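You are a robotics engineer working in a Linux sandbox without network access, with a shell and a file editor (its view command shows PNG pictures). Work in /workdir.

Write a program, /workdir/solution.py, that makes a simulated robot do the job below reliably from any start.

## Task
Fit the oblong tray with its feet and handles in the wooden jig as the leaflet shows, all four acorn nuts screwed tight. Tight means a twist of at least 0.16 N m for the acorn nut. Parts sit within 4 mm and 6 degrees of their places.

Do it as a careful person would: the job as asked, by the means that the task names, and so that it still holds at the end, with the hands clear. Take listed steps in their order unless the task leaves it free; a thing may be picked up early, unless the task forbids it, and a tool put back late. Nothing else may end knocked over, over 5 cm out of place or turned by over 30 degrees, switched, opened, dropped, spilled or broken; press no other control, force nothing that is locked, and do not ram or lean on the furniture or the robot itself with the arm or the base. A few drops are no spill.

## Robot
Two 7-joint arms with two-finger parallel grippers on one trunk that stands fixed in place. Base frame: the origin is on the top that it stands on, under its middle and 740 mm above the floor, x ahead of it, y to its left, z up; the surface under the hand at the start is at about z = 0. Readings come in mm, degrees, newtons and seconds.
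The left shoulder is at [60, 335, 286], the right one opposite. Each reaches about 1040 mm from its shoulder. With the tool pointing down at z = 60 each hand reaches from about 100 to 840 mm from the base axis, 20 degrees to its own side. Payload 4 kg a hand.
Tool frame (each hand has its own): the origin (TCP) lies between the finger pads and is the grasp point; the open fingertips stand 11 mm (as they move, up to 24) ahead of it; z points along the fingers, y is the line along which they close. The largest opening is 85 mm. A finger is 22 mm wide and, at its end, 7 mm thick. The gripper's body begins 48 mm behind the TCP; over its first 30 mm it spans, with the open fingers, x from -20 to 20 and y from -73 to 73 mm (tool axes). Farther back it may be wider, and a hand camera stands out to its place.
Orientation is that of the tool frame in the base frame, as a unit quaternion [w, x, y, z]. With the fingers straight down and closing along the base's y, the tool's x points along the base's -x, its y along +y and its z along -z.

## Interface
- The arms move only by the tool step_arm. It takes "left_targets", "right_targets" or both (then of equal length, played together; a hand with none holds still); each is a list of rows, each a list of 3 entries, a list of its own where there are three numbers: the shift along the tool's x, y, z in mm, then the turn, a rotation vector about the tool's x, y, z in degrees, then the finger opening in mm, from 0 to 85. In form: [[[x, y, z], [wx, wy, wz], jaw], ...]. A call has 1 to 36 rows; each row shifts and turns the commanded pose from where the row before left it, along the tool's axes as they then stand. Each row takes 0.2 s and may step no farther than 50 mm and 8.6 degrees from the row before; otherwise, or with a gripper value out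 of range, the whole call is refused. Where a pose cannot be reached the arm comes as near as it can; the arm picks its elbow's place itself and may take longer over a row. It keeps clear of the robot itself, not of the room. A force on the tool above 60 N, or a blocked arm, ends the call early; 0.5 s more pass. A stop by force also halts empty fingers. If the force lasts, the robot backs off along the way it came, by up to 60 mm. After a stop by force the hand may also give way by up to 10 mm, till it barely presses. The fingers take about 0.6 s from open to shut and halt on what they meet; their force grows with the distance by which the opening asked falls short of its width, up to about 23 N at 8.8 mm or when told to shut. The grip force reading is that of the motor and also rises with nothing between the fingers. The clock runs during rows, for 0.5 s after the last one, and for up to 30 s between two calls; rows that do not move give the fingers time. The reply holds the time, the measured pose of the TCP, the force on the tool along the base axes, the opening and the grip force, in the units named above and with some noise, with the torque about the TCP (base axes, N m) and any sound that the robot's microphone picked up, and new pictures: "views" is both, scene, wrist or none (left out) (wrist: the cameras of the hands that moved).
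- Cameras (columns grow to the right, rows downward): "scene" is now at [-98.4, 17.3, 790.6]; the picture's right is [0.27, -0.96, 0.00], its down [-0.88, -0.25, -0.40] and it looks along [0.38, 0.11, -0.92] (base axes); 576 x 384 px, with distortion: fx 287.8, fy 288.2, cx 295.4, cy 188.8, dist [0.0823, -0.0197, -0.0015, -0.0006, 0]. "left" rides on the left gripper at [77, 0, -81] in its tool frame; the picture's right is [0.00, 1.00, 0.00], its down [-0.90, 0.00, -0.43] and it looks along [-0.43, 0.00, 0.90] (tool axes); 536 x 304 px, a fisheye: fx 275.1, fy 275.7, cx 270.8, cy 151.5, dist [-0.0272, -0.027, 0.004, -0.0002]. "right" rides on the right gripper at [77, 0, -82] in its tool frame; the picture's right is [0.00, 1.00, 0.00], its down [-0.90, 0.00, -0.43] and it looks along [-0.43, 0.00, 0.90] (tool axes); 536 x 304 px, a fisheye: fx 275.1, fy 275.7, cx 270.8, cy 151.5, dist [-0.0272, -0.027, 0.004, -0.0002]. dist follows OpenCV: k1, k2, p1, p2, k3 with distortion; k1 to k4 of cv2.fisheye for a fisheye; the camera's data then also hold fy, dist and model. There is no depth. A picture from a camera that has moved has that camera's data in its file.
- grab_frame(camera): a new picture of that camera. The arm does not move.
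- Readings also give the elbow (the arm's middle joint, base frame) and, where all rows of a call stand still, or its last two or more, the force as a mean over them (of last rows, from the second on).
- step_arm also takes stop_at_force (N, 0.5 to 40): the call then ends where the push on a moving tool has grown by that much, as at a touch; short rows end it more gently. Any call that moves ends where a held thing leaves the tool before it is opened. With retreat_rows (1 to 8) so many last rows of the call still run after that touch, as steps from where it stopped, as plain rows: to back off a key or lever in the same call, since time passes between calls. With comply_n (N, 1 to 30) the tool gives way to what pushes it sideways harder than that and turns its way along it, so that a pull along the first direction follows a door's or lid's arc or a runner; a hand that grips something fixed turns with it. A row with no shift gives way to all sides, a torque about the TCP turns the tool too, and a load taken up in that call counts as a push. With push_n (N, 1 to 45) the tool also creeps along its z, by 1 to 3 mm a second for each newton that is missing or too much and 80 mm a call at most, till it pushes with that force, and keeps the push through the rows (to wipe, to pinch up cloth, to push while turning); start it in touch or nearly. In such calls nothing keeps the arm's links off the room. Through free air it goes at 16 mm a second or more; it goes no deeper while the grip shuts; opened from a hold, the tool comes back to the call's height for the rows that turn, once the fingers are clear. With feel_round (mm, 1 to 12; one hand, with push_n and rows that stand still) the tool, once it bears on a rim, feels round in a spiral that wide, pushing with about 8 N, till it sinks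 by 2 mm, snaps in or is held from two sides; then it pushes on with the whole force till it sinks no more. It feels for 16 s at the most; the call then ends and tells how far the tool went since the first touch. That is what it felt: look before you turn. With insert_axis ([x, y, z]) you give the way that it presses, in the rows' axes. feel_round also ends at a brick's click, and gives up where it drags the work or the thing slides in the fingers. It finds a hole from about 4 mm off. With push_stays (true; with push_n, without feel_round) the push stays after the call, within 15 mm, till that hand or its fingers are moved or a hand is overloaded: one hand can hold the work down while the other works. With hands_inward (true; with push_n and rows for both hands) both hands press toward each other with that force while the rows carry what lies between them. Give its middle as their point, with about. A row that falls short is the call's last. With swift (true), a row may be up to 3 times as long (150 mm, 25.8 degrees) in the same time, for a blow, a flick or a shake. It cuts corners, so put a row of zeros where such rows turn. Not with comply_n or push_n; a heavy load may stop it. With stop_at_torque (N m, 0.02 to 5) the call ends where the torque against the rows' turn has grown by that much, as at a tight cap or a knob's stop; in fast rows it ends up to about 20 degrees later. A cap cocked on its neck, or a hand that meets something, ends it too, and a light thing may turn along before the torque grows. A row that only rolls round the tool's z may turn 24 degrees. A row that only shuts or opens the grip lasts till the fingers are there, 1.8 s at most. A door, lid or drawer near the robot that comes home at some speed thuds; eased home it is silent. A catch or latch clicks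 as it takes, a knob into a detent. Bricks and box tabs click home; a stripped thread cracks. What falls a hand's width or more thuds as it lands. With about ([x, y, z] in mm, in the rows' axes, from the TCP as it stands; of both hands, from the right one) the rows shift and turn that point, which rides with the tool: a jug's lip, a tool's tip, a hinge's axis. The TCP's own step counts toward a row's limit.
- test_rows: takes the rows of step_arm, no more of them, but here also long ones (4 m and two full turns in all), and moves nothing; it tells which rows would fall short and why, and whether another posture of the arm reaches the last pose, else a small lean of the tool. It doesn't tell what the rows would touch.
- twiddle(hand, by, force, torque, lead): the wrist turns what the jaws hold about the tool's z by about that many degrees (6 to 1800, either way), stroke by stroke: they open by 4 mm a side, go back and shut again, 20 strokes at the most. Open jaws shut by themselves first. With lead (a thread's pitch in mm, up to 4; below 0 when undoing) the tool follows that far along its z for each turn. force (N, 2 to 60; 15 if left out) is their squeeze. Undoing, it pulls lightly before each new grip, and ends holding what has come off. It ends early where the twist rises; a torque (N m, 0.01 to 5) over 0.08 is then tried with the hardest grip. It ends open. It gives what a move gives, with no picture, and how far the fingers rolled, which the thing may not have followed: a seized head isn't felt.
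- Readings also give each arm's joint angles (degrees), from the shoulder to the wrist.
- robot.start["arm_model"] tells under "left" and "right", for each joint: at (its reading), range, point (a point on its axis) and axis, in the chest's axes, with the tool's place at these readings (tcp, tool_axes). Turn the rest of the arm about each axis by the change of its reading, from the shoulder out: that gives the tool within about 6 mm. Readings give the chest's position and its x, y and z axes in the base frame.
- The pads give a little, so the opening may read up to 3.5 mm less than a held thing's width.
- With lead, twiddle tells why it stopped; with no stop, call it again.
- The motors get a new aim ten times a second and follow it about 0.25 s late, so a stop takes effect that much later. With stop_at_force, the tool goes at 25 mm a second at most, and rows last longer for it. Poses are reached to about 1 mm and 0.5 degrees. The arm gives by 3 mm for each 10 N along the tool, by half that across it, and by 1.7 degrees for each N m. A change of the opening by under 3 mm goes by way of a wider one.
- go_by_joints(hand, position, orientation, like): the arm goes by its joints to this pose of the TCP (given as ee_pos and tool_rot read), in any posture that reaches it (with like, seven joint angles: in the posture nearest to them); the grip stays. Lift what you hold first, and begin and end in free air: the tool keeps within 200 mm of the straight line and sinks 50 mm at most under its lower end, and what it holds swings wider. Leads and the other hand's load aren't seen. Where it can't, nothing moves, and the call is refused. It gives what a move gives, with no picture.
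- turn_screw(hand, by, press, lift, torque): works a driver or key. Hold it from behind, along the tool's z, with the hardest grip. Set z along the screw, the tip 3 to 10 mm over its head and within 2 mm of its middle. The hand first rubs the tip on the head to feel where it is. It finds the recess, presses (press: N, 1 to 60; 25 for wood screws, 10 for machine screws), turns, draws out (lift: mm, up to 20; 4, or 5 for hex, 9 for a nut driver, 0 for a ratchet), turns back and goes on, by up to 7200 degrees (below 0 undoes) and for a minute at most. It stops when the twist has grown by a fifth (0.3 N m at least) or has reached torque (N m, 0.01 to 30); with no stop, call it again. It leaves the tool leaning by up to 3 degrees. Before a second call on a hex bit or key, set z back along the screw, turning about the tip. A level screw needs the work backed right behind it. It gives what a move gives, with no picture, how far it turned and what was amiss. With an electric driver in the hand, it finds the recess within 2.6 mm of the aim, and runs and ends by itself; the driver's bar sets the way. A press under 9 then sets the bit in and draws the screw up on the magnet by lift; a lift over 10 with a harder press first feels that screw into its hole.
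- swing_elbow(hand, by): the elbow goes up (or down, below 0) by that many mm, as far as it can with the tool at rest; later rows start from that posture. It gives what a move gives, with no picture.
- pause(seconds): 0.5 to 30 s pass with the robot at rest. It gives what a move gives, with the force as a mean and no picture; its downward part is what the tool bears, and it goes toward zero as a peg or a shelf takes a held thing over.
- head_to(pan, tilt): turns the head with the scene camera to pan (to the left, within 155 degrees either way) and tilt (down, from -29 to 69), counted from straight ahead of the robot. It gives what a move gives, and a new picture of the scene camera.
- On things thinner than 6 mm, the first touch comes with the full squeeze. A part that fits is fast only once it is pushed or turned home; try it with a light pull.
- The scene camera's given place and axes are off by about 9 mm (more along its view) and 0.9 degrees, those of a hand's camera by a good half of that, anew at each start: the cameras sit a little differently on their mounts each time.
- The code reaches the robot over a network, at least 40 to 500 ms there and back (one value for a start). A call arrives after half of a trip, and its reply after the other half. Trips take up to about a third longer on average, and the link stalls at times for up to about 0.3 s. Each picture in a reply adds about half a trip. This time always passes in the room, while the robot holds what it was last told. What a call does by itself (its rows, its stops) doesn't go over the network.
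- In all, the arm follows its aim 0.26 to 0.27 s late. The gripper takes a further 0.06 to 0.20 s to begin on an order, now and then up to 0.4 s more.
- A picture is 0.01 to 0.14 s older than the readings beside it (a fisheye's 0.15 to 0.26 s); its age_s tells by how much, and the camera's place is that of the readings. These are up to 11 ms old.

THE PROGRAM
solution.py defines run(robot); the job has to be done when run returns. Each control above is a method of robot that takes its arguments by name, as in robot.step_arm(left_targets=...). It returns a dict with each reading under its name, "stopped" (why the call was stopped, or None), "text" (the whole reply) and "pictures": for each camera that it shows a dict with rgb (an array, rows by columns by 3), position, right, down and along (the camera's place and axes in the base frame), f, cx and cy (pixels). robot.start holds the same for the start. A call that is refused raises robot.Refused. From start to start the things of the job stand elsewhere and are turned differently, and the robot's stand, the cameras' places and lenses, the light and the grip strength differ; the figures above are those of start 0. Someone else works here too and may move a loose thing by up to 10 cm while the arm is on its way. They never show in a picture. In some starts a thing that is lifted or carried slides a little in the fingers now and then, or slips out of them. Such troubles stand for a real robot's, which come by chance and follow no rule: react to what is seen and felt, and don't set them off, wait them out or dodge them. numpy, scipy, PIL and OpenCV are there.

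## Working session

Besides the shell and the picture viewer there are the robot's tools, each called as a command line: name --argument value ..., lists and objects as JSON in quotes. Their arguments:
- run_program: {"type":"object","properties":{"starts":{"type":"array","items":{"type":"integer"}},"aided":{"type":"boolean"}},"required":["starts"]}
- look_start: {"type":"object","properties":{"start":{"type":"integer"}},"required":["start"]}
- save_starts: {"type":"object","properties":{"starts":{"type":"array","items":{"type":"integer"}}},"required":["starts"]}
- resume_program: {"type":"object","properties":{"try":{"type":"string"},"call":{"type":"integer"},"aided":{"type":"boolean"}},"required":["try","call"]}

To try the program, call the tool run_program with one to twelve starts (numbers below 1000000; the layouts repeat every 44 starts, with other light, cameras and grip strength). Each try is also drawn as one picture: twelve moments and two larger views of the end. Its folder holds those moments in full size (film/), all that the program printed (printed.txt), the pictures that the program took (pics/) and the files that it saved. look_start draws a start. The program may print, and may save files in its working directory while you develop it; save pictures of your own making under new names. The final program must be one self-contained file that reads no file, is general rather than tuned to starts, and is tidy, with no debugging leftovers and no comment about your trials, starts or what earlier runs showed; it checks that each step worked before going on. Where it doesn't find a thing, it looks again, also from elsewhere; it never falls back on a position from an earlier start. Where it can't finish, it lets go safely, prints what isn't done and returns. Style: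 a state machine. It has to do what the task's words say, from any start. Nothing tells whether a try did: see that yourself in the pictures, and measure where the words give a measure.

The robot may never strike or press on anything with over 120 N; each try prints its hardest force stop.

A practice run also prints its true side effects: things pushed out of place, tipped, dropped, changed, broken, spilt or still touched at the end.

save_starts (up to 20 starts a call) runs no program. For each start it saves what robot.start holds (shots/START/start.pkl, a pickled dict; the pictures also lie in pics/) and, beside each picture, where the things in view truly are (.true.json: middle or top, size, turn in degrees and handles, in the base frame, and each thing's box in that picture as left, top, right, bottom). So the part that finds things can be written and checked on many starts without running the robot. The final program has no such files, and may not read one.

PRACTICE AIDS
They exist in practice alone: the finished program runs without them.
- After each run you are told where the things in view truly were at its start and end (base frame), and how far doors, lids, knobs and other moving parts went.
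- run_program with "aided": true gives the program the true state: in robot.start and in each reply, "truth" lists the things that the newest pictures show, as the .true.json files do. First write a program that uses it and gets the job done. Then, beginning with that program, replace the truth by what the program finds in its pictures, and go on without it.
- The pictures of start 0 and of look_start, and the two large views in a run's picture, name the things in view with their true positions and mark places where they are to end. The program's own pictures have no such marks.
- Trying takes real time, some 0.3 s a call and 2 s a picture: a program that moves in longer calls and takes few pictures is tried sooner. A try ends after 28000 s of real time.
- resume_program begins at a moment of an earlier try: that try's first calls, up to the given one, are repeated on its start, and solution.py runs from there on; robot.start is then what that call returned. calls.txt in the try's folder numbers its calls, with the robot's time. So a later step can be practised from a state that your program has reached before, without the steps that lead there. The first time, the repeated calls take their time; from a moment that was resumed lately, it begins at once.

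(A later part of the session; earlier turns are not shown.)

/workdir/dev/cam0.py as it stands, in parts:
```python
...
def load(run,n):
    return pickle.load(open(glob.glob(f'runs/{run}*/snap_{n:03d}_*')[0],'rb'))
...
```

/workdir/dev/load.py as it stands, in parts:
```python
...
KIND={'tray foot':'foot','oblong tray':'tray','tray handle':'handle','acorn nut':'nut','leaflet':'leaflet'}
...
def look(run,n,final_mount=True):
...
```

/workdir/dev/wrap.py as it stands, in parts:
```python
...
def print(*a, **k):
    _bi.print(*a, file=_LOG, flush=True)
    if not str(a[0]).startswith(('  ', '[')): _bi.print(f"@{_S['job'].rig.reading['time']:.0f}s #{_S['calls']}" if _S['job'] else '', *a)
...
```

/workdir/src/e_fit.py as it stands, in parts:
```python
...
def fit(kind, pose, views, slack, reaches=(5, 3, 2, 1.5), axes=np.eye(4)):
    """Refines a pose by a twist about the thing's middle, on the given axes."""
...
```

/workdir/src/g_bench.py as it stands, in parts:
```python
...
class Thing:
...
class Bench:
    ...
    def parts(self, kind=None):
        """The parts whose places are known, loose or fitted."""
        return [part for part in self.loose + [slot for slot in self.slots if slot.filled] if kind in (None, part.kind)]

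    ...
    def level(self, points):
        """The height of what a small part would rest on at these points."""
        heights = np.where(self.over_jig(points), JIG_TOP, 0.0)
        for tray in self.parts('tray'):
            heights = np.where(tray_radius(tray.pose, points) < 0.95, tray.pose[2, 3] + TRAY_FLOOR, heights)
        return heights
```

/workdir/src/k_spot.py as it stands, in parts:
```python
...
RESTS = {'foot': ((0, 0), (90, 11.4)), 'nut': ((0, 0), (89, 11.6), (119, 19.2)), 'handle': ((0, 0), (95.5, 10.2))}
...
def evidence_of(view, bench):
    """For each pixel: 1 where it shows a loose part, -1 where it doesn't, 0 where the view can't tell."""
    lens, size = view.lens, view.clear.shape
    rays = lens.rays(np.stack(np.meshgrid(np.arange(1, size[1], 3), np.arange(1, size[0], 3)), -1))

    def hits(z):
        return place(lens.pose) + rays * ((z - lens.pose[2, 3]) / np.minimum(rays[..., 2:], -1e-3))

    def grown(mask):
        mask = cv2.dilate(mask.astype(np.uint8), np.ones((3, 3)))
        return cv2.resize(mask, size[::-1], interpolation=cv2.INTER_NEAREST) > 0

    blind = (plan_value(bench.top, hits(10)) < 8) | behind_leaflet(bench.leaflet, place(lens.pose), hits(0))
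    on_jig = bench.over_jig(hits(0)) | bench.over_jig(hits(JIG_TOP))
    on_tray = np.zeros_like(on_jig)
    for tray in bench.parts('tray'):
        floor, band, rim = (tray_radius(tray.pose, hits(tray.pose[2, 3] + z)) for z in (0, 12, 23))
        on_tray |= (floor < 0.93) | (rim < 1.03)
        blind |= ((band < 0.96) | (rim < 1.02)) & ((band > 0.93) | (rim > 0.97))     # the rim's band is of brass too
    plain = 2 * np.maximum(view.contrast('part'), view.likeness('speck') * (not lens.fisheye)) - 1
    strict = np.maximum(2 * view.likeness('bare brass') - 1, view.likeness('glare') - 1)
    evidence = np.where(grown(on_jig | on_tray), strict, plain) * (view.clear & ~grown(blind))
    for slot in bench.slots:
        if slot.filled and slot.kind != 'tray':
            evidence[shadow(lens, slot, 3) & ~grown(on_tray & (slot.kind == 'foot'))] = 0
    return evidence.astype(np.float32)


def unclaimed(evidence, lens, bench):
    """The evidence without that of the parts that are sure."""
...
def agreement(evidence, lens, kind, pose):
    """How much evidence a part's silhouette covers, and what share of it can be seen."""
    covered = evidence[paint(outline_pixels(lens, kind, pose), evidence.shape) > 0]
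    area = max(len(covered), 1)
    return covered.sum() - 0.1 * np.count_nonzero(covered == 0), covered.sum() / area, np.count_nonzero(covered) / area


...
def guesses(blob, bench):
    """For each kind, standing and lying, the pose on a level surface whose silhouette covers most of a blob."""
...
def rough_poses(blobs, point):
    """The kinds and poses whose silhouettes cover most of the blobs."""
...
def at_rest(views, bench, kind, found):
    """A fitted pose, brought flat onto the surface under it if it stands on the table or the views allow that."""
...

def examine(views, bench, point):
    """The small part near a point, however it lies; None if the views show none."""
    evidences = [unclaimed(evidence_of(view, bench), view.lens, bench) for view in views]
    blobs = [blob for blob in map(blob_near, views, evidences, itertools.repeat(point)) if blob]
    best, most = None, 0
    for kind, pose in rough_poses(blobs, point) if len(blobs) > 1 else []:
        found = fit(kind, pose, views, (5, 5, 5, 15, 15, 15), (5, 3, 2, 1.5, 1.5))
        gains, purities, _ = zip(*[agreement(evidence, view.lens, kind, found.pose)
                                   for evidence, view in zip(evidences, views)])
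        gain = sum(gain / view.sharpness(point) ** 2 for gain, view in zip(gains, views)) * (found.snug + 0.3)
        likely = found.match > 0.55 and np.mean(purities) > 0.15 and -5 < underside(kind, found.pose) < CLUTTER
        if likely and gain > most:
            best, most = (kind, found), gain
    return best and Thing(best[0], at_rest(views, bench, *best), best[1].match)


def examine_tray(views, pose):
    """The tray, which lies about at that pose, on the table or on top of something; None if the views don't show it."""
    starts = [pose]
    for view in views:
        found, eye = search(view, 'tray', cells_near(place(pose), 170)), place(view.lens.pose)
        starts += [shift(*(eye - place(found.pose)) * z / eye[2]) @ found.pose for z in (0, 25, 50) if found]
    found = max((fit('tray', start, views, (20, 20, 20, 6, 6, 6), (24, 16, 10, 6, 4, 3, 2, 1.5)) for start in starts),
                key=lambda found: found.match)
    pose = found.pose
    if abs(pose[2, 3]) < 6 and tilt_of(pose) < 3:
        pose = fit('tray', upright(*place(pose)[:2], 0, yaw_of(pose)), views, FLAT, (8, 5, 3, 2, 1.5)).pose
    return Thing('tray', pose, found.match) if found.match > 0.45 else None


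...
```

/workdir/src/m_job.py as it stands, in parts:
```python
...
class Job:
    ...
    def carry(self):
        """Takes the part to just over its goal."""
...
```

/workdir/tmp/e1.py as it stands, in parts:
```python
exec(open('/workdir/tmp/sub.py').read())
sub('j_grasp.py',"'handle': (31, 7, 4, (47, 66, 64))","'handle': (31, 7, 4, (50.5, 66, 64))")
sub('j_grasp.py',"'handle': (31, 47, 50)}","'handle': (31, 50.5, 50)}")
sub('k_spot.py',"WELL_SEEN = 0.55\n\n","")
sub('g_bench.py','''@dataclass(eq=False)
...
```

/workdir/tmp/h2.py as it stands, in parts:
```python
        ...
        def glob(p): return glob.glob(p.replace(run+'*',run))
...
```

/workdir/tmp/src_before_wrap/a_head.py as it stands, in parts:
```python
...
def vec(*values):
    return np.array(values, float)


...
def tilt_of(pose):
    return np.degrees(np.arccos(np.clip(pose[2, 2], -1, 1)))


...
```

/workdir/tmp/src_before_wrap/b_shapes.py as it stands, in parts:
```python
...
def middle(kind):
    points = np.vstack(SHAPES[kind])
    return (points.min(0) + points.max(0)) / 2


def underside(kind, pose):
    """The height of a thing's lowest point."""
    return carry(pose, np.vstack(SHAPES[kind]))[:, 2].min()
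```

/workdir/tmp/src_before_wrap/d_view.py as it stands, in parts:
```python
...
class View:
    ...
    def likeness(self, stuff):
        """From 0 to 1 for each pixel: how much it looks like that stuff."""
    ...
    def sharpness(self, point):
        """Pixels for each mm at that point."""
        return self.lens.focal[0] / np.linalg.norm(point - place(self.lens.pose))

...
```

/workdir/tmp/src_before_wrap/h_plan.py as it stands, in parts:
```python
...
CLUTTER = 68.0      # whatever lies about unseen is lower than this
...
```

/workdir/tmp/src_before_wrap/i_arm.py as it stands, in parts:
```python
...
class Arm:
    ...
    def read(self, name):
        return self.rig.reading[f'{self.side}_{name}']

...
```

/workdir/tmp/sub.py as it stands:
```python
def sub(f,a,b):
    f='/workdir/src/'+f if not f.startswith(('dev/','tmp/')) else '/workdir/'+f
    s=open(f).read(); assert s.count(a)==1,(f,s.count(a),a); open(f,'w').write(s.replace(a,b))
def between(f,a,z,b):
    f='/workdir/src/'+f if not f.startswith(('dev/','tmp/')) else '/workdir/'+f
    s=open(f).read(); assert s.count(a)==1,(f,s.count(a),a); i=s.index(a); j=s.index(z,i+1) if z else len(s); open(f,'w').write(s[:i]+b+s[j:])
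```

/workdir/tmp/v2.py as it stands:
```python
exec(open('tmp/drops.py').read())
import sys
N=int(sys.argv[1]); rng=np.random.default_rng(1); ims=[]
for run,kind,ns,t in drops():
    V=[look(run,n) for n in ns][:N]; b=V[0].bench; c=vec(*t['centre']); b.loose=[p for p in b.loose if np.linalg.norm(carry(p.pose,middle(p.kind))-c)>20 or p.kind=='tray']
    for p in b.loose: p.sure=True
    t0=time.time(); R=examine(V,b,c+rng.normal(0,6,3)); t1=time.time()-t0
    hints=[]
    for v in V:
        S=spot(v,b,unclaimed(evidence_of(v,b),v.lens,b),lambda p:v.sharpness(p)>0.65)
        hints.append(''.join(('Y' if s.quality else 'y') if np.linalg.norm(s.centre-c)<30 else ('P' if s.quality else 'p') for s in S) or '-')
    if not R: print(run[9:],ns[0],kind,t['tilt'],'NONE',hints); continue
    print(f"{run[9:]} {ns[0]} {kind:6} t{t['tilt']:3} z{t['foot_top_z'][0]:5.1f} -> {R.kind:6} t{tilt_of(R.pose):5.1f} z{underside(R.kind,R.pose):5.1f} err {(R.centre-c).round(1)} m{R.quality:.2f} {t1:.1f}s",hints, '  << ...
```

View /workdir/tmp/m.png

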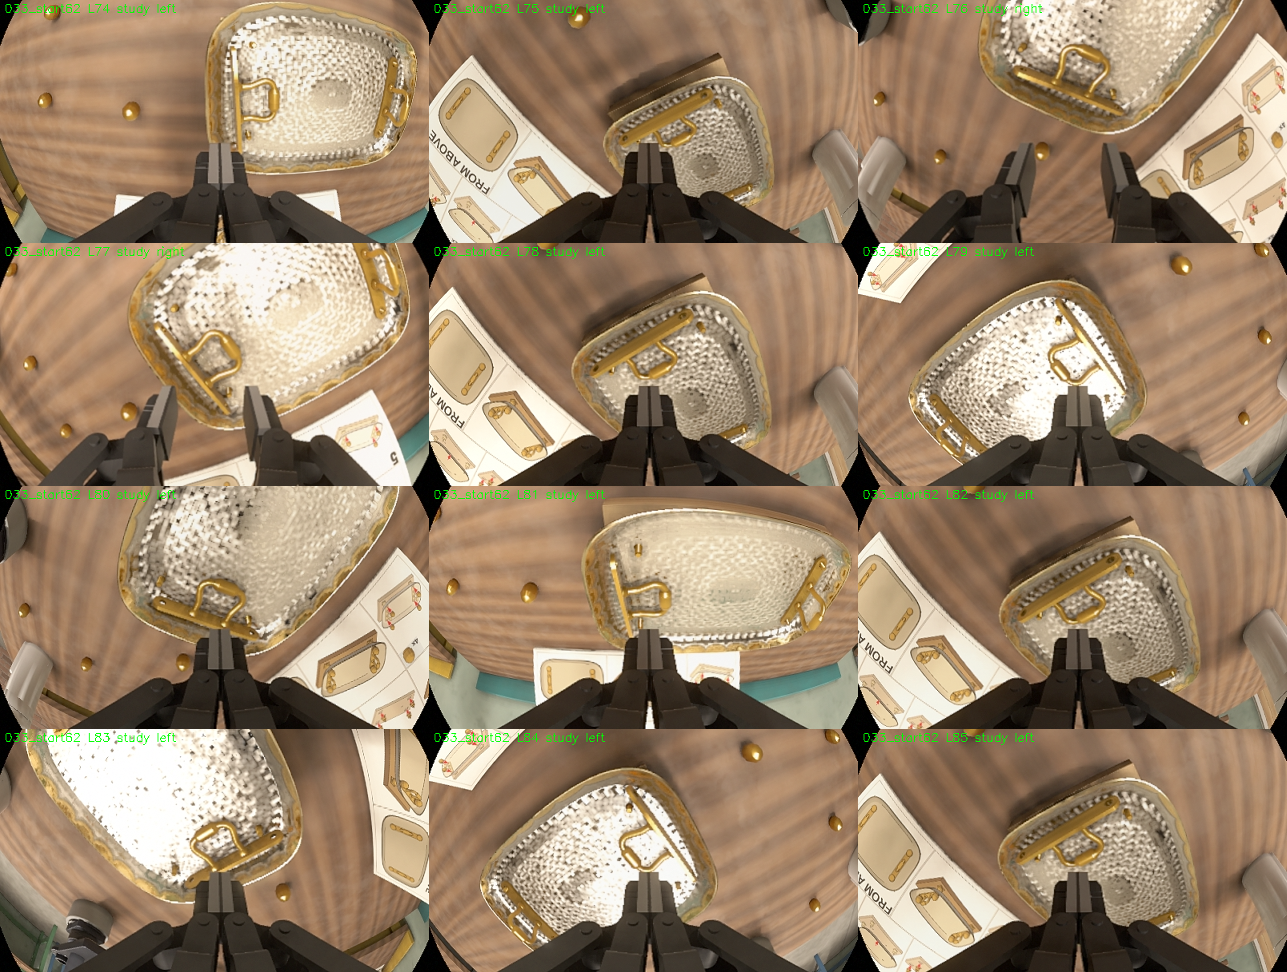

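View /workdir/tmp/m_ev.png

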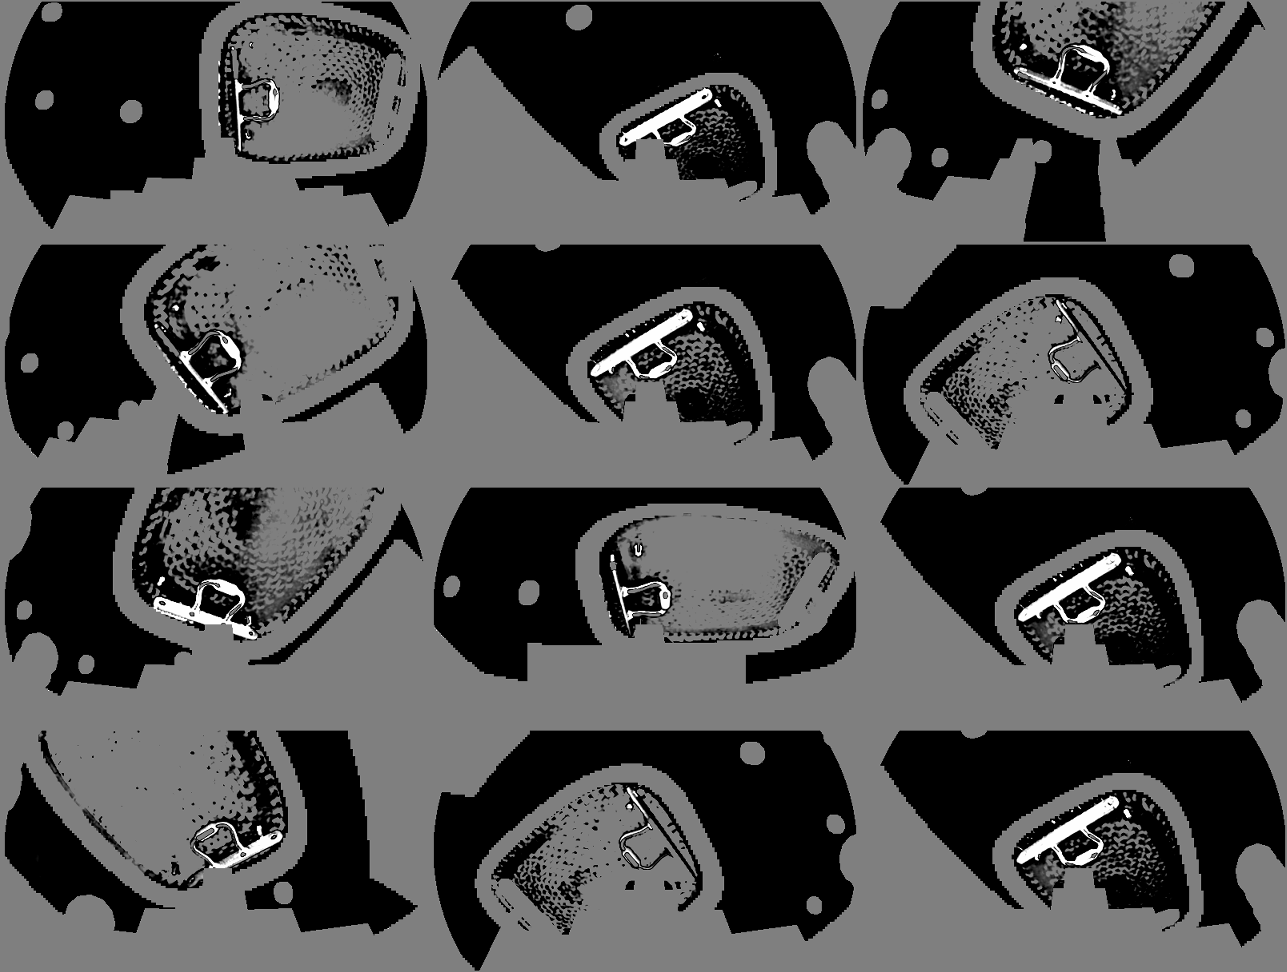

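```bash
cd /workdir && cat > tmp/e2.py <<'EOF'
exec(open('/workdir/tmp/sub.py').read())
sub('k_spot.py','''    strict = np.maximum(2 * view.likeness('bare brass') - 1, view.likeness('glare') - 1)
''','''    unclear = np.maximum(view.likeness('glare'), view.likeness('brass') * grown(on_tray))
    strict = np.maximum(2 * view.likeness('bare brass') - 1, unclear - 1)
''')
between('k_spot.py','def examine(views','def examine_tray','''def examine(views, bench, point):
    """The small part near a point, however it lies; None if the views show none."""
    evidences = [unclaimed(evidence_of(view, bench), view.lens, bench) for view in views]
    blobs = [blob for blob in map(blob_near, views, evidences, itertools.repeat(point)) if blob]
    resting_poses = sorted((guess for blob in blobs for guess in guesses(blob, bench)), key=lambda guess: -guess[0])
    best, most = None, 0
    for kind, pose in [guess[1:] for guess in resting_poses[:4]] + (rough_poses(blobs, point) if blobs[1:] else []):
        found = fit(kind, pose, views, (5, 5, 5, 15, 15, 15), (5, 3, 2, 1.5, 1.5))
        gains, purities, _ = zip(*[agreement(evidence, view.lens, kind, found.pose)
                                   for evidence, view in zip(evidences, views)])
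        gain = sum(gain / view.sharpness(point) ** 2 for gain, view in zip(gains, views)) * (found.snug + 0.3)
        likely = found.match > 0.55 and np.mean(purities) > 0.15 and -5 < underside(kind, found.pose) < CLUTTER
        if DEBUG: DEBUG.append((kind, found, gains, purities, gain))
        if likely and gain > most:
            best, most = (kind, found), gain
    return best and Thing(best[0], at_rest(views, bench, *best), best[1].match)


''')
EOF
python3 tmp/e2.py && cat > tmp/v6.py <<'EOF'
# collect all candidates of examine, for tuning the acceptance offline
exec(open('dev/load.py').read())
import re,sys,glob
def cases():
    out=[]
    for D in sorted(glob.glob('/workdir/runs/03[0-9]_start*')):
        name=D.split('/')[-1]; seen=Counter()
        if not glob.glob(D+'/log.txt'): continue
        for l in open(D+'/log.txt'):
            m=re.match(r" *examine L(\[.*?\]) at \[(.*?)\] -> (\w+)(.*)",l)
            if m:
                ns=eval(m[1]); p=vec(*map(float,m[2].split())); key=(len(ns),*np.round(p[:2]/40))
                if 't0.0' in m[4] and ' 0.0 y' in m[4] and hash(tuple(ns))%4: continue
                seen[key]+=1
                if seen[key]<=3 and sum(seen.values())<40: out.append((name,ns,p,m[3]))
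    return out
C=cases(); part=int(sys.argv[1]); OUT=[]
for name,ns,p,old in C[part::2]:
    V=[look(name,n) for n in ns]; b=V[0].bench
    if not V[0].truth: continue
    T=[t for v in V for t in v.truth if KIND.get(t['name']) in RESTS]
    known=[q for q in b.parts() if q.kind!='tray' and getattr(q,'sure',True)]
    T=[t for t in T if not any(q.kind==KIND[t['name']] and np.linalg.norm(carry(q.pose,middle(q.kind))-t['centre'])<6 for q in known)]
    near=min(T,key=lambda t:np.linalg.norm((vec(*t['centre'])-p)[:2]),default=None); d=np.linalg.norm((vec(*near['centre'])-p)[:2]) if near else 999
    DEBUG=[0]; t0=time.time(); R=examine(V,b,p); t1=time.time()-t0
    cands=[]
    for kind,f,gains,pur,gain in DEBUG[1:]:
        th=Thing(kind,f.pose); t=min(T,key=lambda t:np.linalg.norm(vec(*t['centre'])-th.centre),default=None)
        ok=bool(t and KIND[t['name']]==kind and np.linalg.norm(vec(*t['centre'])-th.centre)<5 and abs(tilt_of(f.pose)-t.get('tilt',0))<(22 if kind=='nut' else 14))
        ms=[fit(kind,f.pose,[v],(1e-3,)*6,(1.5,)) for v in V] if f.match>0.35 else []
        cands.append(dict(kind=kind,pose=f.pose,match=f.match,snug=f.snug,seen=f.seen,gains=gains,pur=pur,gain=gain,ok=ok,under=underside(kind,f.pose),level=float(b.level(th.centre)),ms=[(m.match,m.seen) for m in ms]))
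    OUT.append(dict(name=name,ns=ns,p=p,d=d,near=near,cands=cands,t=t1))
pickle.dump(OUT,open(f'tmp/v6_{part}.pkl','wb')); print(len(OUT),np.mean([o['t'] for o in OUT]))
EOF
cat src/e_fit.py; (OMP_NUM_THREADS=1 timeout 560 python3 tmp/v6.py 0 & OMP_NUM_THREADS=1 timeout 560 python3 tmp/v6.py 1; wait)
```

```text
# ---------------------------------------------------------------- fitting a thing's edges to pictures

def ring(points):
    """The segments of a closed line."""
    return np.stack([points, np.roll(points, -1, 0)], 1)


def square(x, y, half_x, half_y, z):
    return box((x - half_x, x + half_x), (y - half_y, y + half_y), (z,))[[0, 1, 3, 2]]


# Edges other than the silhouette; seen from above, the thing lies to their right.
CREASES = {
    'jig': np.vstack([ring(square(0, 0, *JIG_HALF, JIG_EDGE))]
                     + [ring(square(x, y, POCKET_HALF, POCKET_HALF, JIG_EDGE - 0.5)[::-1]) for x, y in STUDS]),
    'holes': np.vstack([ring(lathe([(3.7, 1.5)], 16) + (x, y, 0)) for x, y in STUDS]),
    'leaflet': ring(sheet_points((-210, 210), (0, 265))[[0, 1, 3, 2]]),
}


def silhouette(kind, pose, eye):
    """The outline of each convex piece as seen from the eye: its corners, and its walls of sight."""
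    eye = carry(inverse(pose), eye)
    ahead = unit(middle(kind) - eye)
    across = unit(np.cross(ahead, (0.3, 0.4, 0.1)))
    axes = np.stack([across, np.cross(ahead, across)], 1)
    outlines = []
    for piece in SHAPES[kind]:
        flat = (piece - eye) @ axes / np.maximum((piece - eye) @ ahead, 1.0)[:, None]
        corners = piece[cv2.convexHull(flat.astype(np.float32), returnPoints=False)[:, 0]]
        outlines.append((corners, unit(np.cross(corners - eye, np.roll(corners, -1, 0) - eye))))
    return eye, outlines


def edge_points(kind, pose, lens):
    """Points along the edges that the lens sees, in the thing's frame, and the edges' directions."""
    if kind in CREASES:
        segments, outlines = CREASES[kind], []
    else:
        eye, outlines = silhouette(kind, pose, place(lens.pose))
        segments = np.vstack([ring(corners) for corners, _ in outlines])
    ends = lens.project(carry(pose, segments))
    run = np.r_[0, np.cumsum(np.linalg.norm(ends[:, 1] - ends[:, 0], axis=1))]
    spots = np.interp(np.linspace(0, run[-1], int(np.clip(run[-1] / 2, 30, 260)) + 2)[1:-1], run, np.arange(len(run)))
    first, last = np.swapaxes(segments[spots.astype(int)], 0, 1)
    points, directions = first + (last - first) * (spots % 1)[:, None], unit(last - first)
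    shown = np.ones(len(points), bool)
    for _, walls in outlines:
        shown &= np.min((points - eye) @ walls.T, 1) < 0.05
    return points[shown], directions[shown]


class Edges:
    """Where a view shows the edges of a thing that is about at the given pose, looked for within `reach` pixels."""

    def __init__(self, view, kind, pose, reach):
        self.view = view
        points, directions = edge_points(kind, pose, view.lens)
        pixels = view.lens.project(carry(pose, points))
        along = unit(view.lens.project(carry(pose, points + 0.1 * directions)) - pixels)
        outward = np.c_[along[:, 1], -along[:, 0]]
        offsets = np.arange(-reach - 2, reach + 2.1, 0.5)
        lines = (pixels[:, None] + outward[:, None] * offsets[:, None]).astype(np.float32)

        def across(image):
            return cv2.remap(image, lines[..., 0], lines[..., 1], cv2.INTER_CUBIC)

        inside = across(view.contrast(kind))
        clear = across(view.clear.astype(np.float32)) > 0.9
        fall = (inside[:, :-8] + inside[:, 2:-6] - inside[:, 6:-2] - inside[:, 8:]) / 2
        fall *= clear[:, 1:-7] & clear[:, 7:-1]
        colours = across(view.smooth)
        slope = np.linalg.norm(colours[:, 3:-5] - colours[:, 5:-3], axis=-1)
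        offsets = offsets[4:-4]
        rough = np.argmax(fall * (1 - 0.3 * np.abs(offsets) / reach), 1)
        near = np.abs(offsets - offsets[rough, None]) < 1.1
        rows, best = np.arange(len(points)), np.clip(np.argmax(slope * near, 1), 1, len(offsets) - 2)
        before, peak, after = (slope[rows, best + k] for k in (-1, 0, 1))
        curve = np.minimum(before - 2 * peak + after, -1e-6)
        found = offsets[best] + np.clip(0.25 * (before - after) / curve, -0.5, 0.5)
        both_sides = len(offsets) // 2 + np.array([1, 7])
        in_view = clear[:, both_sides].all(1) & (across(view.washed_out)[:, both_sides].min(1) < 0.5)
        good = in_view & (fall[rows, rough] > 0.15)
        self.points, self.outward = points[good], outward[good]
        self.pixels = (pixels + outward * found[:, None])[good]
        self.expected, self.total = np.count_nonzero(in_view), len(points)

    def misfit(self, pose):
        return np.sum((self.view.lens.project(carry(pose, self.points)) - self.pixels) * self.outward, 1)


def settle(measure, slack, reaches):
    """The numbers that bring a model's edges onto those seen; `slack` is how far each may be from zero.

    measure(numbers, reach) looks for the edges and returns their misfit as a function of the numbers.
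    """
    numbers, free = np.zeros(len(slack)), np.flatnonzero(slack)
    stiffness = np.diag(1 / np.asarray(slack, float)[free] ** 2)
    for reach in reaches:
        misfit = measure(numbers, reach)
        errors = misfit(numbers)
        slopes = np.stack([(misfit(numbers + 0.05 * np.eye(len(slack))[k]) - errors) / 0.05 for k in free], 1)
        step = np.zeros(len(free))
        for scale in reach * vec(1, 0.6, 0.4, 0.25, 0.25):
            weighted = slopes.T / (1 + ((errors + slopes @ step) / scale) ** 2)
            step = -np.linalg.solve(weighted @ slopes + stiffness, weighted @ errors + stiffness @ numbers[free])
        numbers[free] += step
    return numbers


@dataclass
class Fit:
    pose: np.ndarray
    match: float    # the share of the edges in view that the pictures bear out
    seen: float     # the share of all edges that are in view
    snug: float     # like the match, but each edge counts for more the nearer it is


def fit(kind, pose, views, slack, reaches=(5, 3, 2, 1.5), axes=np.eye(4)):
    """Refines a pose by a twist about the thing's middle, on the given axes."""
    pivot = shift(*carry(pose, middle(kind)))
    pivot[:3, :3] = axes[:3, :3]

    def moved(twist):
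        return pivot @ shift(*twist[:3]) @ turn(*twist[3:]) @ inverse(pivot) @ pose

    def measure(twist, reach):
        edges[:] = [Edges(view, kind, moved(twist), reach) for view in views]
        return misfit

    def misfit(twist):
        return np.concatenate([seen.misfit(moved(twist)) for seen in edges])

    edges = []
    twist = settle(measure, slack, reaches)
    expected = sum(seen.expected for seen in edges)
    errors = np.abs(misfit(twist))
    return Fit(moved(twist), match=np.count_nonzero(errors < 1) / max(expected, 1),
               seen=expected / sum(seen.total for seen in edges),
               snug=np.sum(1 / (1 + (errors / 0.5) ** 2)) / max(expected, 1))


def calibrate(jig, views):
    """Refines the jig's pose and the mounts of the views' cameras together; returns the pose and each view's match."""
    cameras = list({id(view.camera): view.camera for view in views}.values())
    mounts = np.array([camera.mount for camera in cameras])

    def apply(numbers):
        for camera, mount in zip(cameras, mounts + numbers[3:].reshape(-1, 6)):
            camera.mount = mount
        for view in views:
            view.refocus()
        return nudged(jig, vec(*numbers[:2], 0, 0, 0, numbers[2]))

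    def measure(numbers, reach):
        pose = apply(numbers)
        edges[:] = [Edges(view, 'jig', pose, reach) for view in views]
        return misfit

    def misfit(numbers):
        pose = apply(numbers)
        return np.concatenate([seen.misfit(pose) for seen in edges])

    edges = []
    slack = np.r_[30, 30, 5, [4, 4, 4, 0.4, 0.4, 0.4] * len(cameras)]
    pose = apply(settle(measure, slack, (22, 16, 10, 6, 3, 2, 1.5, 1.5)))
    return pose, [np.count_nonzero(np.abs(seen.misfit(pose)) < 1) / max(seen.expected, 1) for seen in edges]
194 0.7667711555343313
194 0.7964931480663339
```

```bash
cd /workdir && cat > tmp/v7.py <<'EOF'
import pickle,numpy as np
from collections import Counter
np.set_printoptions(precision=2,suppress=True,linewidth=200)
O=pickle.load(open('tmp/v6_0.pkl','rb'))+pickle.load(open('tmp/v6_1.pkl','rb'))
def ev(likely,score,show=False):
    T=Counter()
    for o in O:
        C=[c for c in o['cands'] if likely(c) and -5<c['under']<110]
        b=max(C,key=score,default=None)
        res=('right' if b['ok'] else 'WRONG') if b else ('MISSED' if o['d']<35 else 'none')
        T[len(o['ns']),res]+=1
        if show and res in('WRONG','MISSED'):
            print(o['name'],o['ns'],res,o['near'] and (o['near']['name'],o['near']['centre'],o['near']['tilt']),round(o['d']))
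            k=max([c for c in o['cands'] if c['ok']],key=lambda c:c['snug'],default=None)
            for tag,c in (('chosen',b),('right',k)):
                if c: print('     ',tag,c['kind'],c['pose'][:3,3].round(),'t%.0f'%np.degrees(np.arccos(min(1,c['pose'][2,2]))),f"m{c['match']:.2f} s{c['snug']:.2f} seen{c['seen']:.2f} g{c['gain']:.0f} under{c['under']:.0f}/{c['level']:.0f}",np.array(c['pur']),np.array(c['ms'])[:,0] if c['ms'] else '')
    print(sorted(T.items()))
if __name__=='__main__':
    ev(lambda c:c['match']>.55 and np.mean(c['pur'])>.15 and c['gain']>0,lambda c:c['gain'],True)
EOF
grep -n "CLUTTER =" src/*.py; python3 tmp/v7.py
```

```text
src/h_plan.py:7:CLUTTER = 68.0      # whatever lies about unseen is lower than this
031_start17 [83, 84, 85] MISSED ('acorn nut', [234.0, 12.0, 61.0], 0) 1
      right nut [234.  14.  45.] t2 m0.71 s0.57 seen1.00 g28 under45/46 [ 0.31  0.33 -0.56] [0.94 0.98 0.24]
031_start17 [128, 129, 130] MISSED ('acorn nut', [228.0, -152.0, 70.0], 0) 0
      right nut [ 227. -149.   53.] t20 m0.50 s0.31 seen0.97 g-52 under50/46 [ 0.02  0.09 -0.03] [0.34 0.55 0.31]
031_start17 [134, 135, 136] MISSED ('acorn nut', [228.0, -152.0, 70.0], 0) 11
      right nut [ 228. -151.   55.] t2 m0.66 s0.48 seen0.92 g56 under55/46 [0.02 0.2  0.11] [0.75 0.82 0.52]
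031_start17 [137, 138, 139] MISSED ('acorn nut', [228.0, -152.0, 70.0], 0) 8
      right nut [ 228. -152.   54.] t5 m0.58 s0.40 seen1.00 g-39 under53/46 [-0.01 -0.02  0.15] [0.49 0.57 0.64]
031_start17 [153, 154, 155] MISSED ('acorn nut', [228.0, -152.0, 70.0], 0) 22
      right nut [ 229. -148.   55.] t12 m0.49 s0.36 seen0.99 g86 under53/46 [ 0.18  0.27 -0.03] [0.58 0.44 0.42]
031_start19 [91, 92] WRONG ('acorn nut', [430.0, -242.0, 12.0], 90) 1
      chosen nut [ 432. -234.    4.] t55 m0.87 s0.65 seen1.00 g741 under-4/0 [0.68 0.66] [0.86 0.83]
      right nut [ 428. -256.   11.] t91 m0.87 s0.64 seen1.00 g718 under-1/0 [0.56 0.69] [0.83 0.92]
031_start21 [80, 81] WRONG ('acorn nut', [253.0, -24.0, 12.0], 90) 7
      chosen nut [261. -23.   5.] t62 m0.84 s0.58 seen0.94 g805 under-3/0 [0.78 0.79] [0.82 0.84]
      right nut [240. -30.  11.] t89 m0.84 s0.58 seen0.96 g793 under-1/0 [0.78 0.7 ] [0.88 0.88]
033_start56 [163, 164] MISSED ('tray handle', [329.0, 109.0, 74.0], 5) 21
033_start56 [166, 167] MISSED ('tray handle', [341.0, -16.0, 66.0], 99) 18
      right handle [342. -40.  70.] t101 m0.44 s0.34 seen0.96 g905 under55/46 [-0.4   0.71] [0.18 0.81]
033_start56 [169, 170] MISSED ('tray handle', [341.0, -16.0, 66.0], 99) 14
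033_start56 [252, 253] MISSED ('tray handle', [121.0, -391.0, 28.0], 0) 26
033_start58 [33, 34] WRONG ('tray foot', [273.0, 124.0, 30.0], 90) 56
      chosen foot [268. 102.  38.] t118 m0.58 s0.44 seen1.00 g723 under14/18 [0.58 0.59] [0.59 0.57]
033_start62 [77, 78, 79] MISSED ('tray handle', [339.0, 55.0, 54.0], 95) 2
      right handle [342.  30.  56.] t97 m0.55 s0.41 seen0.98 g683 under45/46 [ 0.07  0.6  -0.28] [0.61 0.67 0.32]
033_start62 [125, 126, 127] MISSED ('tray handle', [339.0, 55.0, 54.0], 95) 34
      right handle [342.  30.  56.] t97 m0.56 s0.41 seen0.92 g678 under44/46 [-0.03  0.62 -0.24] [0.49 0.67 0.52]
031_start17 [128, 129] MISSED ('acorn nut', [228.0, -152.0, 70.0], 0) 0
      right nut [ 228. -150.   55.] t7 m0.67 s0.53 seen1.00 g-18 under54/46 [0.02 0.1 ] [0.74 0.62]
031_start17 [134, 135] MISSED ('acorn nut', [228.0, -152.0, 70.0], 0) 11
      right nut [ 228. -151.   55.] t1 m0.76 s0.58 seen0.88 g39 under55/46 [0.02 0.2 ] [0.75 0.79]
031_start17 [137, 138] MISSED ('acorn nut', [228.0, -152.0, 70.0], 0) 8
033_start56 [157, 158, 159] MISSED ('tray handle', [341.0, -16.0, 66.0], 99) 23
033_start56 [163, 164, 165] MISSED ('tray handle', [329.0, 109.0, 74.0], 5) 21
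033_start56 [166, 167, 168] MISSED ('tray handle', [341.0, -16.0, 66.0], 99) 18
      right handle [341. -41.  70.] t101 m0.54 s0.41 seen0.96 g1220 under55/46 [-0.37  0.7   0.13] [0.19 0.76 0.73]
033_start56 [169, 170, 171] MISSED ('tray handle', [341.0, -16.0, 66.0], 99) 14
      right handle [342. -39.  66.] t100 m0.29 s0.21 seen0.98 g-1040 under52/46 [ 0.12 -0.46 -0.49] 
033_start56 [199, 200] MISSED ('tray handle', [329.0, 109.0, 74.0], 5) 32
      right handle [330. 107.  48.] t5 m0.51 s0.38 seen1.00 g790 under45/46 [-0.11  0.52] [0.24 0.68]
033_start56 [252, 253, 254] MISSED ('tray handle', [121.0, -391.0, 28.0], 0) 26
      right handle [ 119. -393.    7.] t4 m0.49 s0.34 seen0.84 g326 under3/3 [ 0.36 -0.19  0.2 ] [0.77 0.32 0.38]
033_start62 [83, 84] MISSED ('tray handle', [339.0, 55.0, 54.0], 95) 1
      right handle [343.  30.  54.] t95 m0.50 s0.36 seen0.93 g-208 under43/46 [ 0.14 -0.3 ] [0.68 0.32]
[((2, 'MISSED'), 9), ((2, 'WRONG'), 3), ((2, 'none'), 68), ((2, 'right'), 139), ((3, 'MISSED'), 12), ((3, 'none'), 60), ((3, 'right'), 97)]
```

```bash
cd /workdir && cat > tmp/v8.py <<'EOF'
exec(open('tmp/v7.py').read().split("if __name__")[0])
G=lambda c:c['gain']
base=lambda c:c['match']>.55 and np.mean(c['pur'])>.15 and c['gain']>0 and c['under']<68
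print('base'); ev(base,G)
for m in (.4,.45,.5,.55):
  for p in (.3,.45,.55):
    print('or',m,p); ev(lambda c:base(c) or (c['match']>m and max(c['pur'])>p and c['gain']>0 and c['under']<68),G)
for m in (.5,.55):
  for p in (.15,.3,.45):
    print('only',m,p); ev(lambda c:(c['match']>m and max(c['pur'])>p and c['gain']>0 and c['under']<68),G)
print('false candidates in empty cases')
for o in O:
    if o['d']>=35:
        for c in o['cands']:
            if not c['ok'] and c['match']>.42 and max(c['pur'])>.3 and -5<c['under']<68: print(o['name'],o['ns'],c['kind'],c['pose'][:3,3].round(),f"m{c['match']:.2f} g{c['gain']:.0f} under{c['under']:.0f}/{c['level']:.0f}",np.array(c['pur']),np.array(c['ms'])[:,0])
EOF
python3 tmp/v8.py
```

```text
base
[((2, 'MISSED'), 9), ((2, 'WRONG'), 3), ((2, 'none'), 68), ((2, 'right'), 139), ((3, 'MISSED'), 12), ((3, 'none'), 60), ((3, 'right'), 97)]
or 0.4 0.3
[((2, 'MISSED'), 7), ((2, 'WRONG'), 3), ((2, 'none'), 67), ((2, 'right'), 142), ((3, 'MISSED'), 7), ((3, 'none'), 58), ((3, 'right'), 104)]
or 0.4 0.45
[((2, 'MISSED'), 7), ((2, 'WRONG'), 3), ((2, 'none'), 67), ((2, 'right'), 142), ((3, 'MISSED'), 9), ((3, 'none'), 58), ((3, 'right'), 102)]
or 0.4 0.55
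[((2, 'MISSED'), 8), ((2, 'WRONG'), 3), ((2, 'none'), 68), ((2, 'right'), 140), ((3, 'MISSED'), 9), ((3, 'none'), 60), ((3, 'right'), 100)]
or 0.45 0.3
[((2, 'MISSED'), 8), ((2, 'WRONG'), 3), ((2, 'none'), 67), ((2, 'right'), 141), ((3, 'MISSED'), 7), ((3, 'none'), 58), ((3, 'right'), 104)]
or 0.45 0.45
[((2, 'MISSED'), 8), ((2, 'WRONG'), 3), ((2, 'none'), 67), ((2, 'right'), 141), ((3, 'MISSED'), 9), ((3, 'none'), 58), ((3, 'right'), 102)]
or 0.45 0.55
[((2, 'MISSED'), 9), ((2, 'WRONG'), 3), ((2, 'none'), 68), ((2, 'right'), 139), ((3, 'MISSED'), 9), ((3, 'none'), 60), ((3, 'right'), 100)]
or 0.5 0.3
[((2, 'MISSED'), 8), ((2, 'WRONG'), 3), ((2, 'none'), 67), ((2, 'right'), 141), ((3, 'MISSED'), 8), ((3, 'none'), 58), ((3, 'right'), 103)]
or 0.5 0.45
[((2, 'MISSED'), 8), ((2, 'WRONG'), 3), ((2, 'none'), 67), ((2, 'right'), 141), ((3, 'MISSED'), 9), ((3, 'none'), 58), ((3, 'right'), 102)]
or 0.5 0.55
[((2, 'MISSED'), 9), ((2, 'WRONG'), 3), ((2, 'none'), 68), ((2, 'right'), 139), ((3, 'MISSED'), 9), ((3, 'none'), 60), ((3, 'right'), 100)]
or 0.55 0.3
[((2, 'MISSED'), 9), ((2, 'WRONG'), 3), ((2, 'none'), 67), ((2, 'right'), 140), ((3, 'MISSED'), 9), ((3, 'none'), 59), ((3, 'right'), 101)]
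or 0.55 0.45
[((2, 'MISSED'), 9), ((2, 'WRONG'), 3), ((2, 'none'), 67), ((2, 'right'), 140), ((3, 'MISSED'), 10), ((3, 'none'), 59), ((3, 'right'), 100)]
or 0.55 0.55
[((2, 'MISSED'), 9), ((2, 'WRONG'), 3), ((2, 'none'), 68), ((2, 'right'), 139), ((3, 'MISSED'), 10), ((3, 'none'), 60), ((3, 'right'), 99)]
only 0.5 0.15
[((2, 'MISSED'), 7), ((2, 'WRONG'), 3), ((2, 'none'), 67), ((2, 'right'), 142), ((3, 'MISSED'), 6), ((3, 'none'), 58), ((3, 'right'), 105)]
only 0.5 0.3
[((2, 'MISSED'), 9), ((2, 'WRONG'), 3), ((2, 'none'), 67), ((2, 'right'), 140), ((3, 'MISSED'), 8), ((3, 'none'), 58), ((3, 'right'), 103)]
only 0.5 0.45
[((2, 'MISSED'), 12), ((2, 'WRONG'), 3), ((2, 'none'), 67), ((2, 'right'), 137), ((3, 'MISSED'), 9), ((3, 'none'), 58), ((3, 'right'), 102)]
only 0.55 0.15
[((2, 'MISSED'), 8), ((2, 'WRONG'), 3), ((2, 'none'), 67), ((2, 'right'), 141), ((3, 'MISSED'), 8), ((3, 'none'), 59), ((3, 'right'), 102)]
only 0.55 0.3
[((2, 'MISSED'), 10), ((2, 'WRONG'), 3), ((2, 'none'), 67), ((2, 'right'), 139), ((3, 'MISSED'), 9), ((3, 'none'), 59), ((3, 'right'), 101)]
only 0.55 0.45
[((2, 'MISSED'), 13), ((2, 'WRONG'), 3), ((2, 'none'), 67), ((2, 'right'), 136), ((3, 'MISSED'), 10), ((3, 'none'), 59), ((3, 'right'), 100)]
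false candidates in empty cases
031_start20 [37, 38] nut [474.  25.  33.] m0.44 g419 under19/18 [0.57 0.6 ] [0.4  0.39]
031_start20 [37, 38] nut [474.  25.  34.] m0.43 g435 under20/18 [0.57 0.6 ] [0.38 0.46]
031_start20 [37, 38] foot [474.  21.  23.] m0.68 g642 under12/18 [0.48 0.48] [0.59 0.74]
031_start20 [37, 38] nut [475.  24.  24.] m0.47 g420 under16/18 [0.56 0.61] [0.43 0.5 ]
031_start20 [37, 38] nut [474.  25.  38.] m0.45 g425 under21/18 [0.53 0.59] [0.48 0.43]
031_start20 [37, 38] nut [475.  25.  39.] m0.46 g437 under22/18 [0.53 0.59] [0.46 0.5 ]
031_start20 [37, 38] nut [497.  22.  33.] m0.49 g393 under18/18 [0.44 0.61] [0.4  0.46]
031_start20 [37, 38] nut [499.  26.  44.] m0.45 g411 under26/18 [0.45 0.55] [0.31 0.57]
031_start20 [37, 38] nut [494.  16.  23.] m0.51 g399 under14/18 [0.54 0.56] [0.41 0.53]
031_start20 [37, 38] foot [477.  27.  37.] m0.72 g642 under14/18 [0.39 0.55] [0.68 0.71]
031_start20 [37, 38] foot [483.  21.  23.] m0.54 g425 under17/18 [0.4  0.55] [0.46 0.51]
031_start20 [37, 38] nut [495.  20.  23.] m0.45 g393 under15/18 [0.54 0.54] [0.54 0.43]
031_start25 [33, 34] nut [409.  28.  11.] m0.44 g646 under-1/0 [0.88 0.9 ] [0.47 0.41]
031_start25 [33, 34] nut [410.  28.   9.] m0.43 g690 under-2/0 [0.89 0.9 ] [0.43 0.34]
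032_start48 [66, 67, 68] nut [261. 143.  12.] m0.70 g724 under-0/0 [0.05 0.57 0.78] [0.11 0.58 0.96]
033_start56 [22, 23] foot [312.  94.  28.] m0.43 g196 under15/18 [-0.12  0.61] [0.15 0.68]
033_start56 [22, 23] nut [318.  97.  28.] m0.47 g247 under25/18 [0.04 0.74] [0.25 0.6 ]
033_start56 [22, 23] nut [316.  94.  29.] m0.51 g250 under24/18 [0.01 0.74] [0.31 0.64]
033_start56 [22, 23] nut [312.  95.  19.] m0.60 g281 under10/18 [0.25 0.67] [0.61 0.52]
033_start56 [22, 23] nut [328. 111.  27.] m0.48 g274 under13/18 [0.25 0.69] [0.39 0.42]
033_start58 [33, 34] nut [272.  99.  33.] m0.44 g467 under18/18 [0.64 0.58] [0.43 0.42]
033_start58 [33, 34] foot [276. 107.  16.] m0.47 g352 under3/18 [0.65 0.15] [0.54 0.37]
033_start58 [33, 34] nut [272.  99.  32.] m0.43 g456 under18/18 [0.65 0.58] [0.44 0.44]
033_start58 [33, 34] foot [273. 101.  22.] m0.51 g600 under12/18 [0.54 0.52] [0.46 0.58]
033_start58 [33, 34] foot [268. 102.  38.] m0.58 g723 under14/18 [0.58 0.59] [0.59 0.57]
033_start58 [33, 34] nut [272.  99.  31.] m0.44 g460 under18/18 [0.64 0.61] [0.43 0.46]
033_start58 [58, 59] nut [ 362. -153.   10.] m0.53 g495 under-2/0 [0.68 0.73] [0.37 0.63]
033_start58 [58, 59] nut [ 338. -151.   10.] m0.53 g473 under-1/0 [0.72 0.73] [0.41 0.58]
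033_start58 [58, 59] nut [ 362. -152.   10.] m0.53 g498 under-2/0 [0.67 0.73] [0.39 0.63]
033_start58 [58, 59] nut [ 340. -153.    7.] m0.52 g400 under0/0 [0.48 0.71] [0.4 0.6]
033_start58 [58, 59] nut [ 361. -151.   14.] m0.43 g465 under-1/0 [0.67 0.72] [0.21 0.61]
033_start58 [58, 59] nut [ 338. -146.    7.] m0.49 g447 under-2/0 [0.74 0.63] [0.5  0.45]
033_start58 [58, 59] nut [ 337. -147.   13.] m0.50 g461 under1/0 [0.73 0.68] [0.51 0.5 ]
033_start58 [58, 59] nut [ 338. -149.   12.] m0.49 g466 under-1/0 [0.73 0.72] [0.51 0.45]
033_start62 [122, 123, 124] handle [340.  41.  42.] m0.45 g-487 under37/46 [-0.37  0.45 -0.33] [0.23 0.69 0.27]
031_start14 [25, 26] nut [278.  92.  31.] m0.44 g492 under16/18 [0.75 0.71] [0.45 0.44]
031_start14 [25, 26] nut [277.  92.  33.] m0.46 g519 under17/18 [0.75 0.72] [0.34 0.4 ]
031_start14 [25, 26] foot [273.  87.  37.] m0.62 g812 under13/18 [0.66 0.69] [0.54 0.69]
031_start14 [25, 26] nut [276.  92.  22.] m0.46 g509 under13/18 [0.79 0.71] [0.4  0.48]
031_start14 [25, 26] nut [277.  92.  33.] m0.45 g484 under17/18 [0.74 0.7 ] [0.43 0.47]
031_start16 [67, 68, 69] nut [ 360. -255.    3.] m0.72 g1041 under-2/0 [0.82 0.86 0.55] [0.9  0.54 0.65]
031_start20 [53, 54] nut [331.  12.   7.] m0.53 g524 under-4/0 [0.7  0.76] [0.47 0.52]
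031_start20 [53, 54] nut [330.  12.   7.] m0.56 g550 under-4/0 [0.7  0.76] [0.46 0.59]
031_start20 [53, 54] nut [323.  12.  -1.] m0.44 g364 under-3/0 [0.57 0.64] [0.4  0.41]
031_start20 [53, 54] foot [327.   8.  17.] m0.62 g694 under-4/0 [0.56 0.68] [0.56 0.63]
031_start20 [53, 54] nut [330.  12.   8.] m0.58 g564 under-3/0 [0.71 0.76] [0.49 0.53]
031_start20 [53, 54] nut [326.   7.  15.] m0.47 g466 under-3/0 [0.68 0.76] [0.36 0.53]
031_start20 [53, 54] nut [330.  11.  13.] m0.49 g500 under-1/0 [0.68 0.75] [0.54 0.44]
031_start20 [53, 54] nut [307.  17.  11.] m0.44 g446 under-3/0 [0.63 0.76] [0.46 0.38]
033_start62 [30, 31] nut [260. -68.  11.] m0.53 g650 under-1/0 [0.78 0.87] [0.53 0.51]
033_start62 [30, 31] nut [260. -69.  12.] m0.48 g652 under0/0 [0.77 0.86] [0.45 0.46]
033_start62 [30, 31] nut [260. -67.  11.] m0.53 g626 under-1/0 [0.79 0.87] [0.53 0.53]
033_start62 [30, 31] nut [258. -67.  19.] m0.51 g619 under-0/0 [0.78 0.82] [0.52 0.51]
033_start62 [30, 31] nut [237. -66.  13.] m0.49 g626 under-4/0 [0.77 0.85] [0.58 0.4 ]
033_start62 [30, 31] foot [259. -65.  15.] m0.45 g695 under-5/0 [0.64 0.69] [0.35 0.59]
033_start62 [30, 31] nut [239. -66.   5.] m0.53 g603 under-2/0 [0.77 0.73] [0.57 0.44]
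033_start62 [30, 31] nut [258. -67.   4.] m0.52 g676 under-5/0 [0.8  0.85] [0.52 0.44]
033_start62 [30, 31] nut [236. -66.  12.] m0.47 g622 under-3/0 [0.77 0.84] [0.57 0.41]
033_start62 [74, 75] handle [342.  42.  39.] m0.50 g287 under37/46 [-0.22  0.46] [0.31 0.66]
033_start62 [122, 123] handle [339.  41.  42.] m0.51 g56 under37/46 [-0.37  0.45] [0.23 0.68]
```

```bash
cd /workdir && cat > tmp/e3.py <<'EOF'
exec(open('/workdir/tmp/sub.py').read())
sub('k_spot.py','''        likely = found.match > 0.55 and np.mean(purities) > 0.15 and -5 < underside(kind, found.pose) < CLUTTER
        if DEBUG: DEBUG.append((kind, found, gains, purities, gain))
        if likely and gain > most:
''','''        likely = found.match > 0.65 - 0.05 * len(views) and max(purities) > 0.15
        if likely and gain > most and -5 < underside(kind, found.pose) < CLUTTER:
''')
EOF
python3 tmp/e3.py; (OMP_NUM_THREADS=1 timeout 560 python3 tmp/v5.py 0 > tmp/o0.txt & OMP_NUM_THREADS=1 timeout 560 python3 tmp/v5.py 1 > tmp/o1.txt; wait); cat tmp/o0.txt tmp/o1.txt | cut -c1-200; python3 tmp/v2.py 3 | tail -3
```

```text
031_start17 [128, 129, 130] [ 228. -152.   60.] MISSED old NONE None ('acorn nut', [228.0, -152.0, 70.0], 0) 0.4s
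031_start17 [137, 138, 139] [ 225. -145.   60.] MISSED old NONE None ('acorn nut', [228.0, -152.0, 70.0], 0) 0.3s
031_start19 [91, 92] [ 429. -242.   12.] WRONG old nut nut [ 428. -246.   12.] t55 m0.87 ('acorn nut', [430.0, -242.0, 12.0], 90) 1.1s
031_start21 [80, 81] [260. -22.  14.] WRONG old nut nut [248. -26.  12.] t62 m0.84 ('acorn nut', [253.0, -24.0, 12.0], 90) 1.0s
031_start24 [199, 200] [528.  -7.  13.] WRONG old NONE nut [530. -10.  12.] t75 m0.55 ('acorn nut', [529.0, -8.0, 15.0], 0) 0.3s
033_start56 [157, 158, 159] [323. -31.  58.] MISSED old NONE None ('tray handle', [341.0, -16.0, 66.0], 99) 1.5s
033_start56 [163, 164, 165] [350. 111.  60.] MISSED old NONE None ('tray handle', [329.0, 109.0, 74.0], 5) 1.7s
033_start56 [169, 170, 171] [348.  -4.  54.] MISSED old NONE None ('tray handle', [341.0, -16.0, 66.0], 99) 1.2s
033_start56 [199, 200] [361. 111.  60.] MISSED old NONE None ('tray handle', [329.0, 109.0, 74.0], 5) 0.3s
033_start56 [252, 253, 254] [ 137. -370.   18.] MISSED old NONE None ('tray handle', [121.0, -391.0, 28.0], 0) 1.1s
033_start58 [33, 34] [284.  69.  42.] WRONG old foot foot [274. 122.  27.] t118 m0.58 ('tray foot', [273.0, 124.0, 30.0], 90) 1.0s
033_start62 [83, 84] [340.  54.  54.] MISSED old NONE None ('tray handle', [339.0, 55.0, 54.0], 95) 0.4s
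[((2, 'MISSED'), 2), ((2, 'WRONG'), 4), ((2, 'none'), 36), ((2, 'right'), 74), ((3, 'MISSED'), 6), ((3, 'none'), 28), ((3, 'right'), 31)]
031_start17 [128, 129] [ 228. -152.   60.] MISSED old NONE None ('acorn nut', [228.0, -152.0, 70.0], 0) 0.3s
031_start17 [137, 138] [ 225. -145.   60.] MISSED old NONE None ('acorn nut', [228.0, -152.0, 70.0], 0) 0.1s
033_start56 [163, 164] [350. 111.  60.] MISSED old NONE None ('tray handle', [329.0, 109.0, 74.0], 5) 1.3s
033_start56 [166, 167] [352. -30.  54.] MISSED old NONE None ('tray handle', [341.0, -16.0, 66.0], 99) 0.3s
033_start56 [169, 170] [348.  -4.  54.] MISSED old NONE None ('tray handle', [341.0, -16.0, 66.0], 99) 0.3s
033_start56 [252, 253] [ 137. -370.   18.] MISSED old NONE None ('tray handle', [121.0, -391.0, 28.0], 0) 0.3s
[((2, 'MISSED'), 6), ((2, 'none'), 32), ((2, 'right'), 47), ((3, 'none'), 32), ((3, 'right'), 64)]
19 39 nut    t 90 z -2.0 -> nut    t 89.0 z -0.1 err [-1.2  0.9 -0.1] m0.91 1.4s ['Y', 'PY', 'Y'] 
19 46 foot   t 90 z  0.0 -> foot   t 90.0 z  0.0 err [-1.4  1.1 -0.6] m0.86 1.4s ['YP', 'PY', 'YP'] 
19 53 nut    t  0 z  3.0 -> nut    t  0.0 z  3.0 err [-0.5  0.2 -0.5] m0.95 1.2s ['y', 'PY', 'Pyp'] 
```

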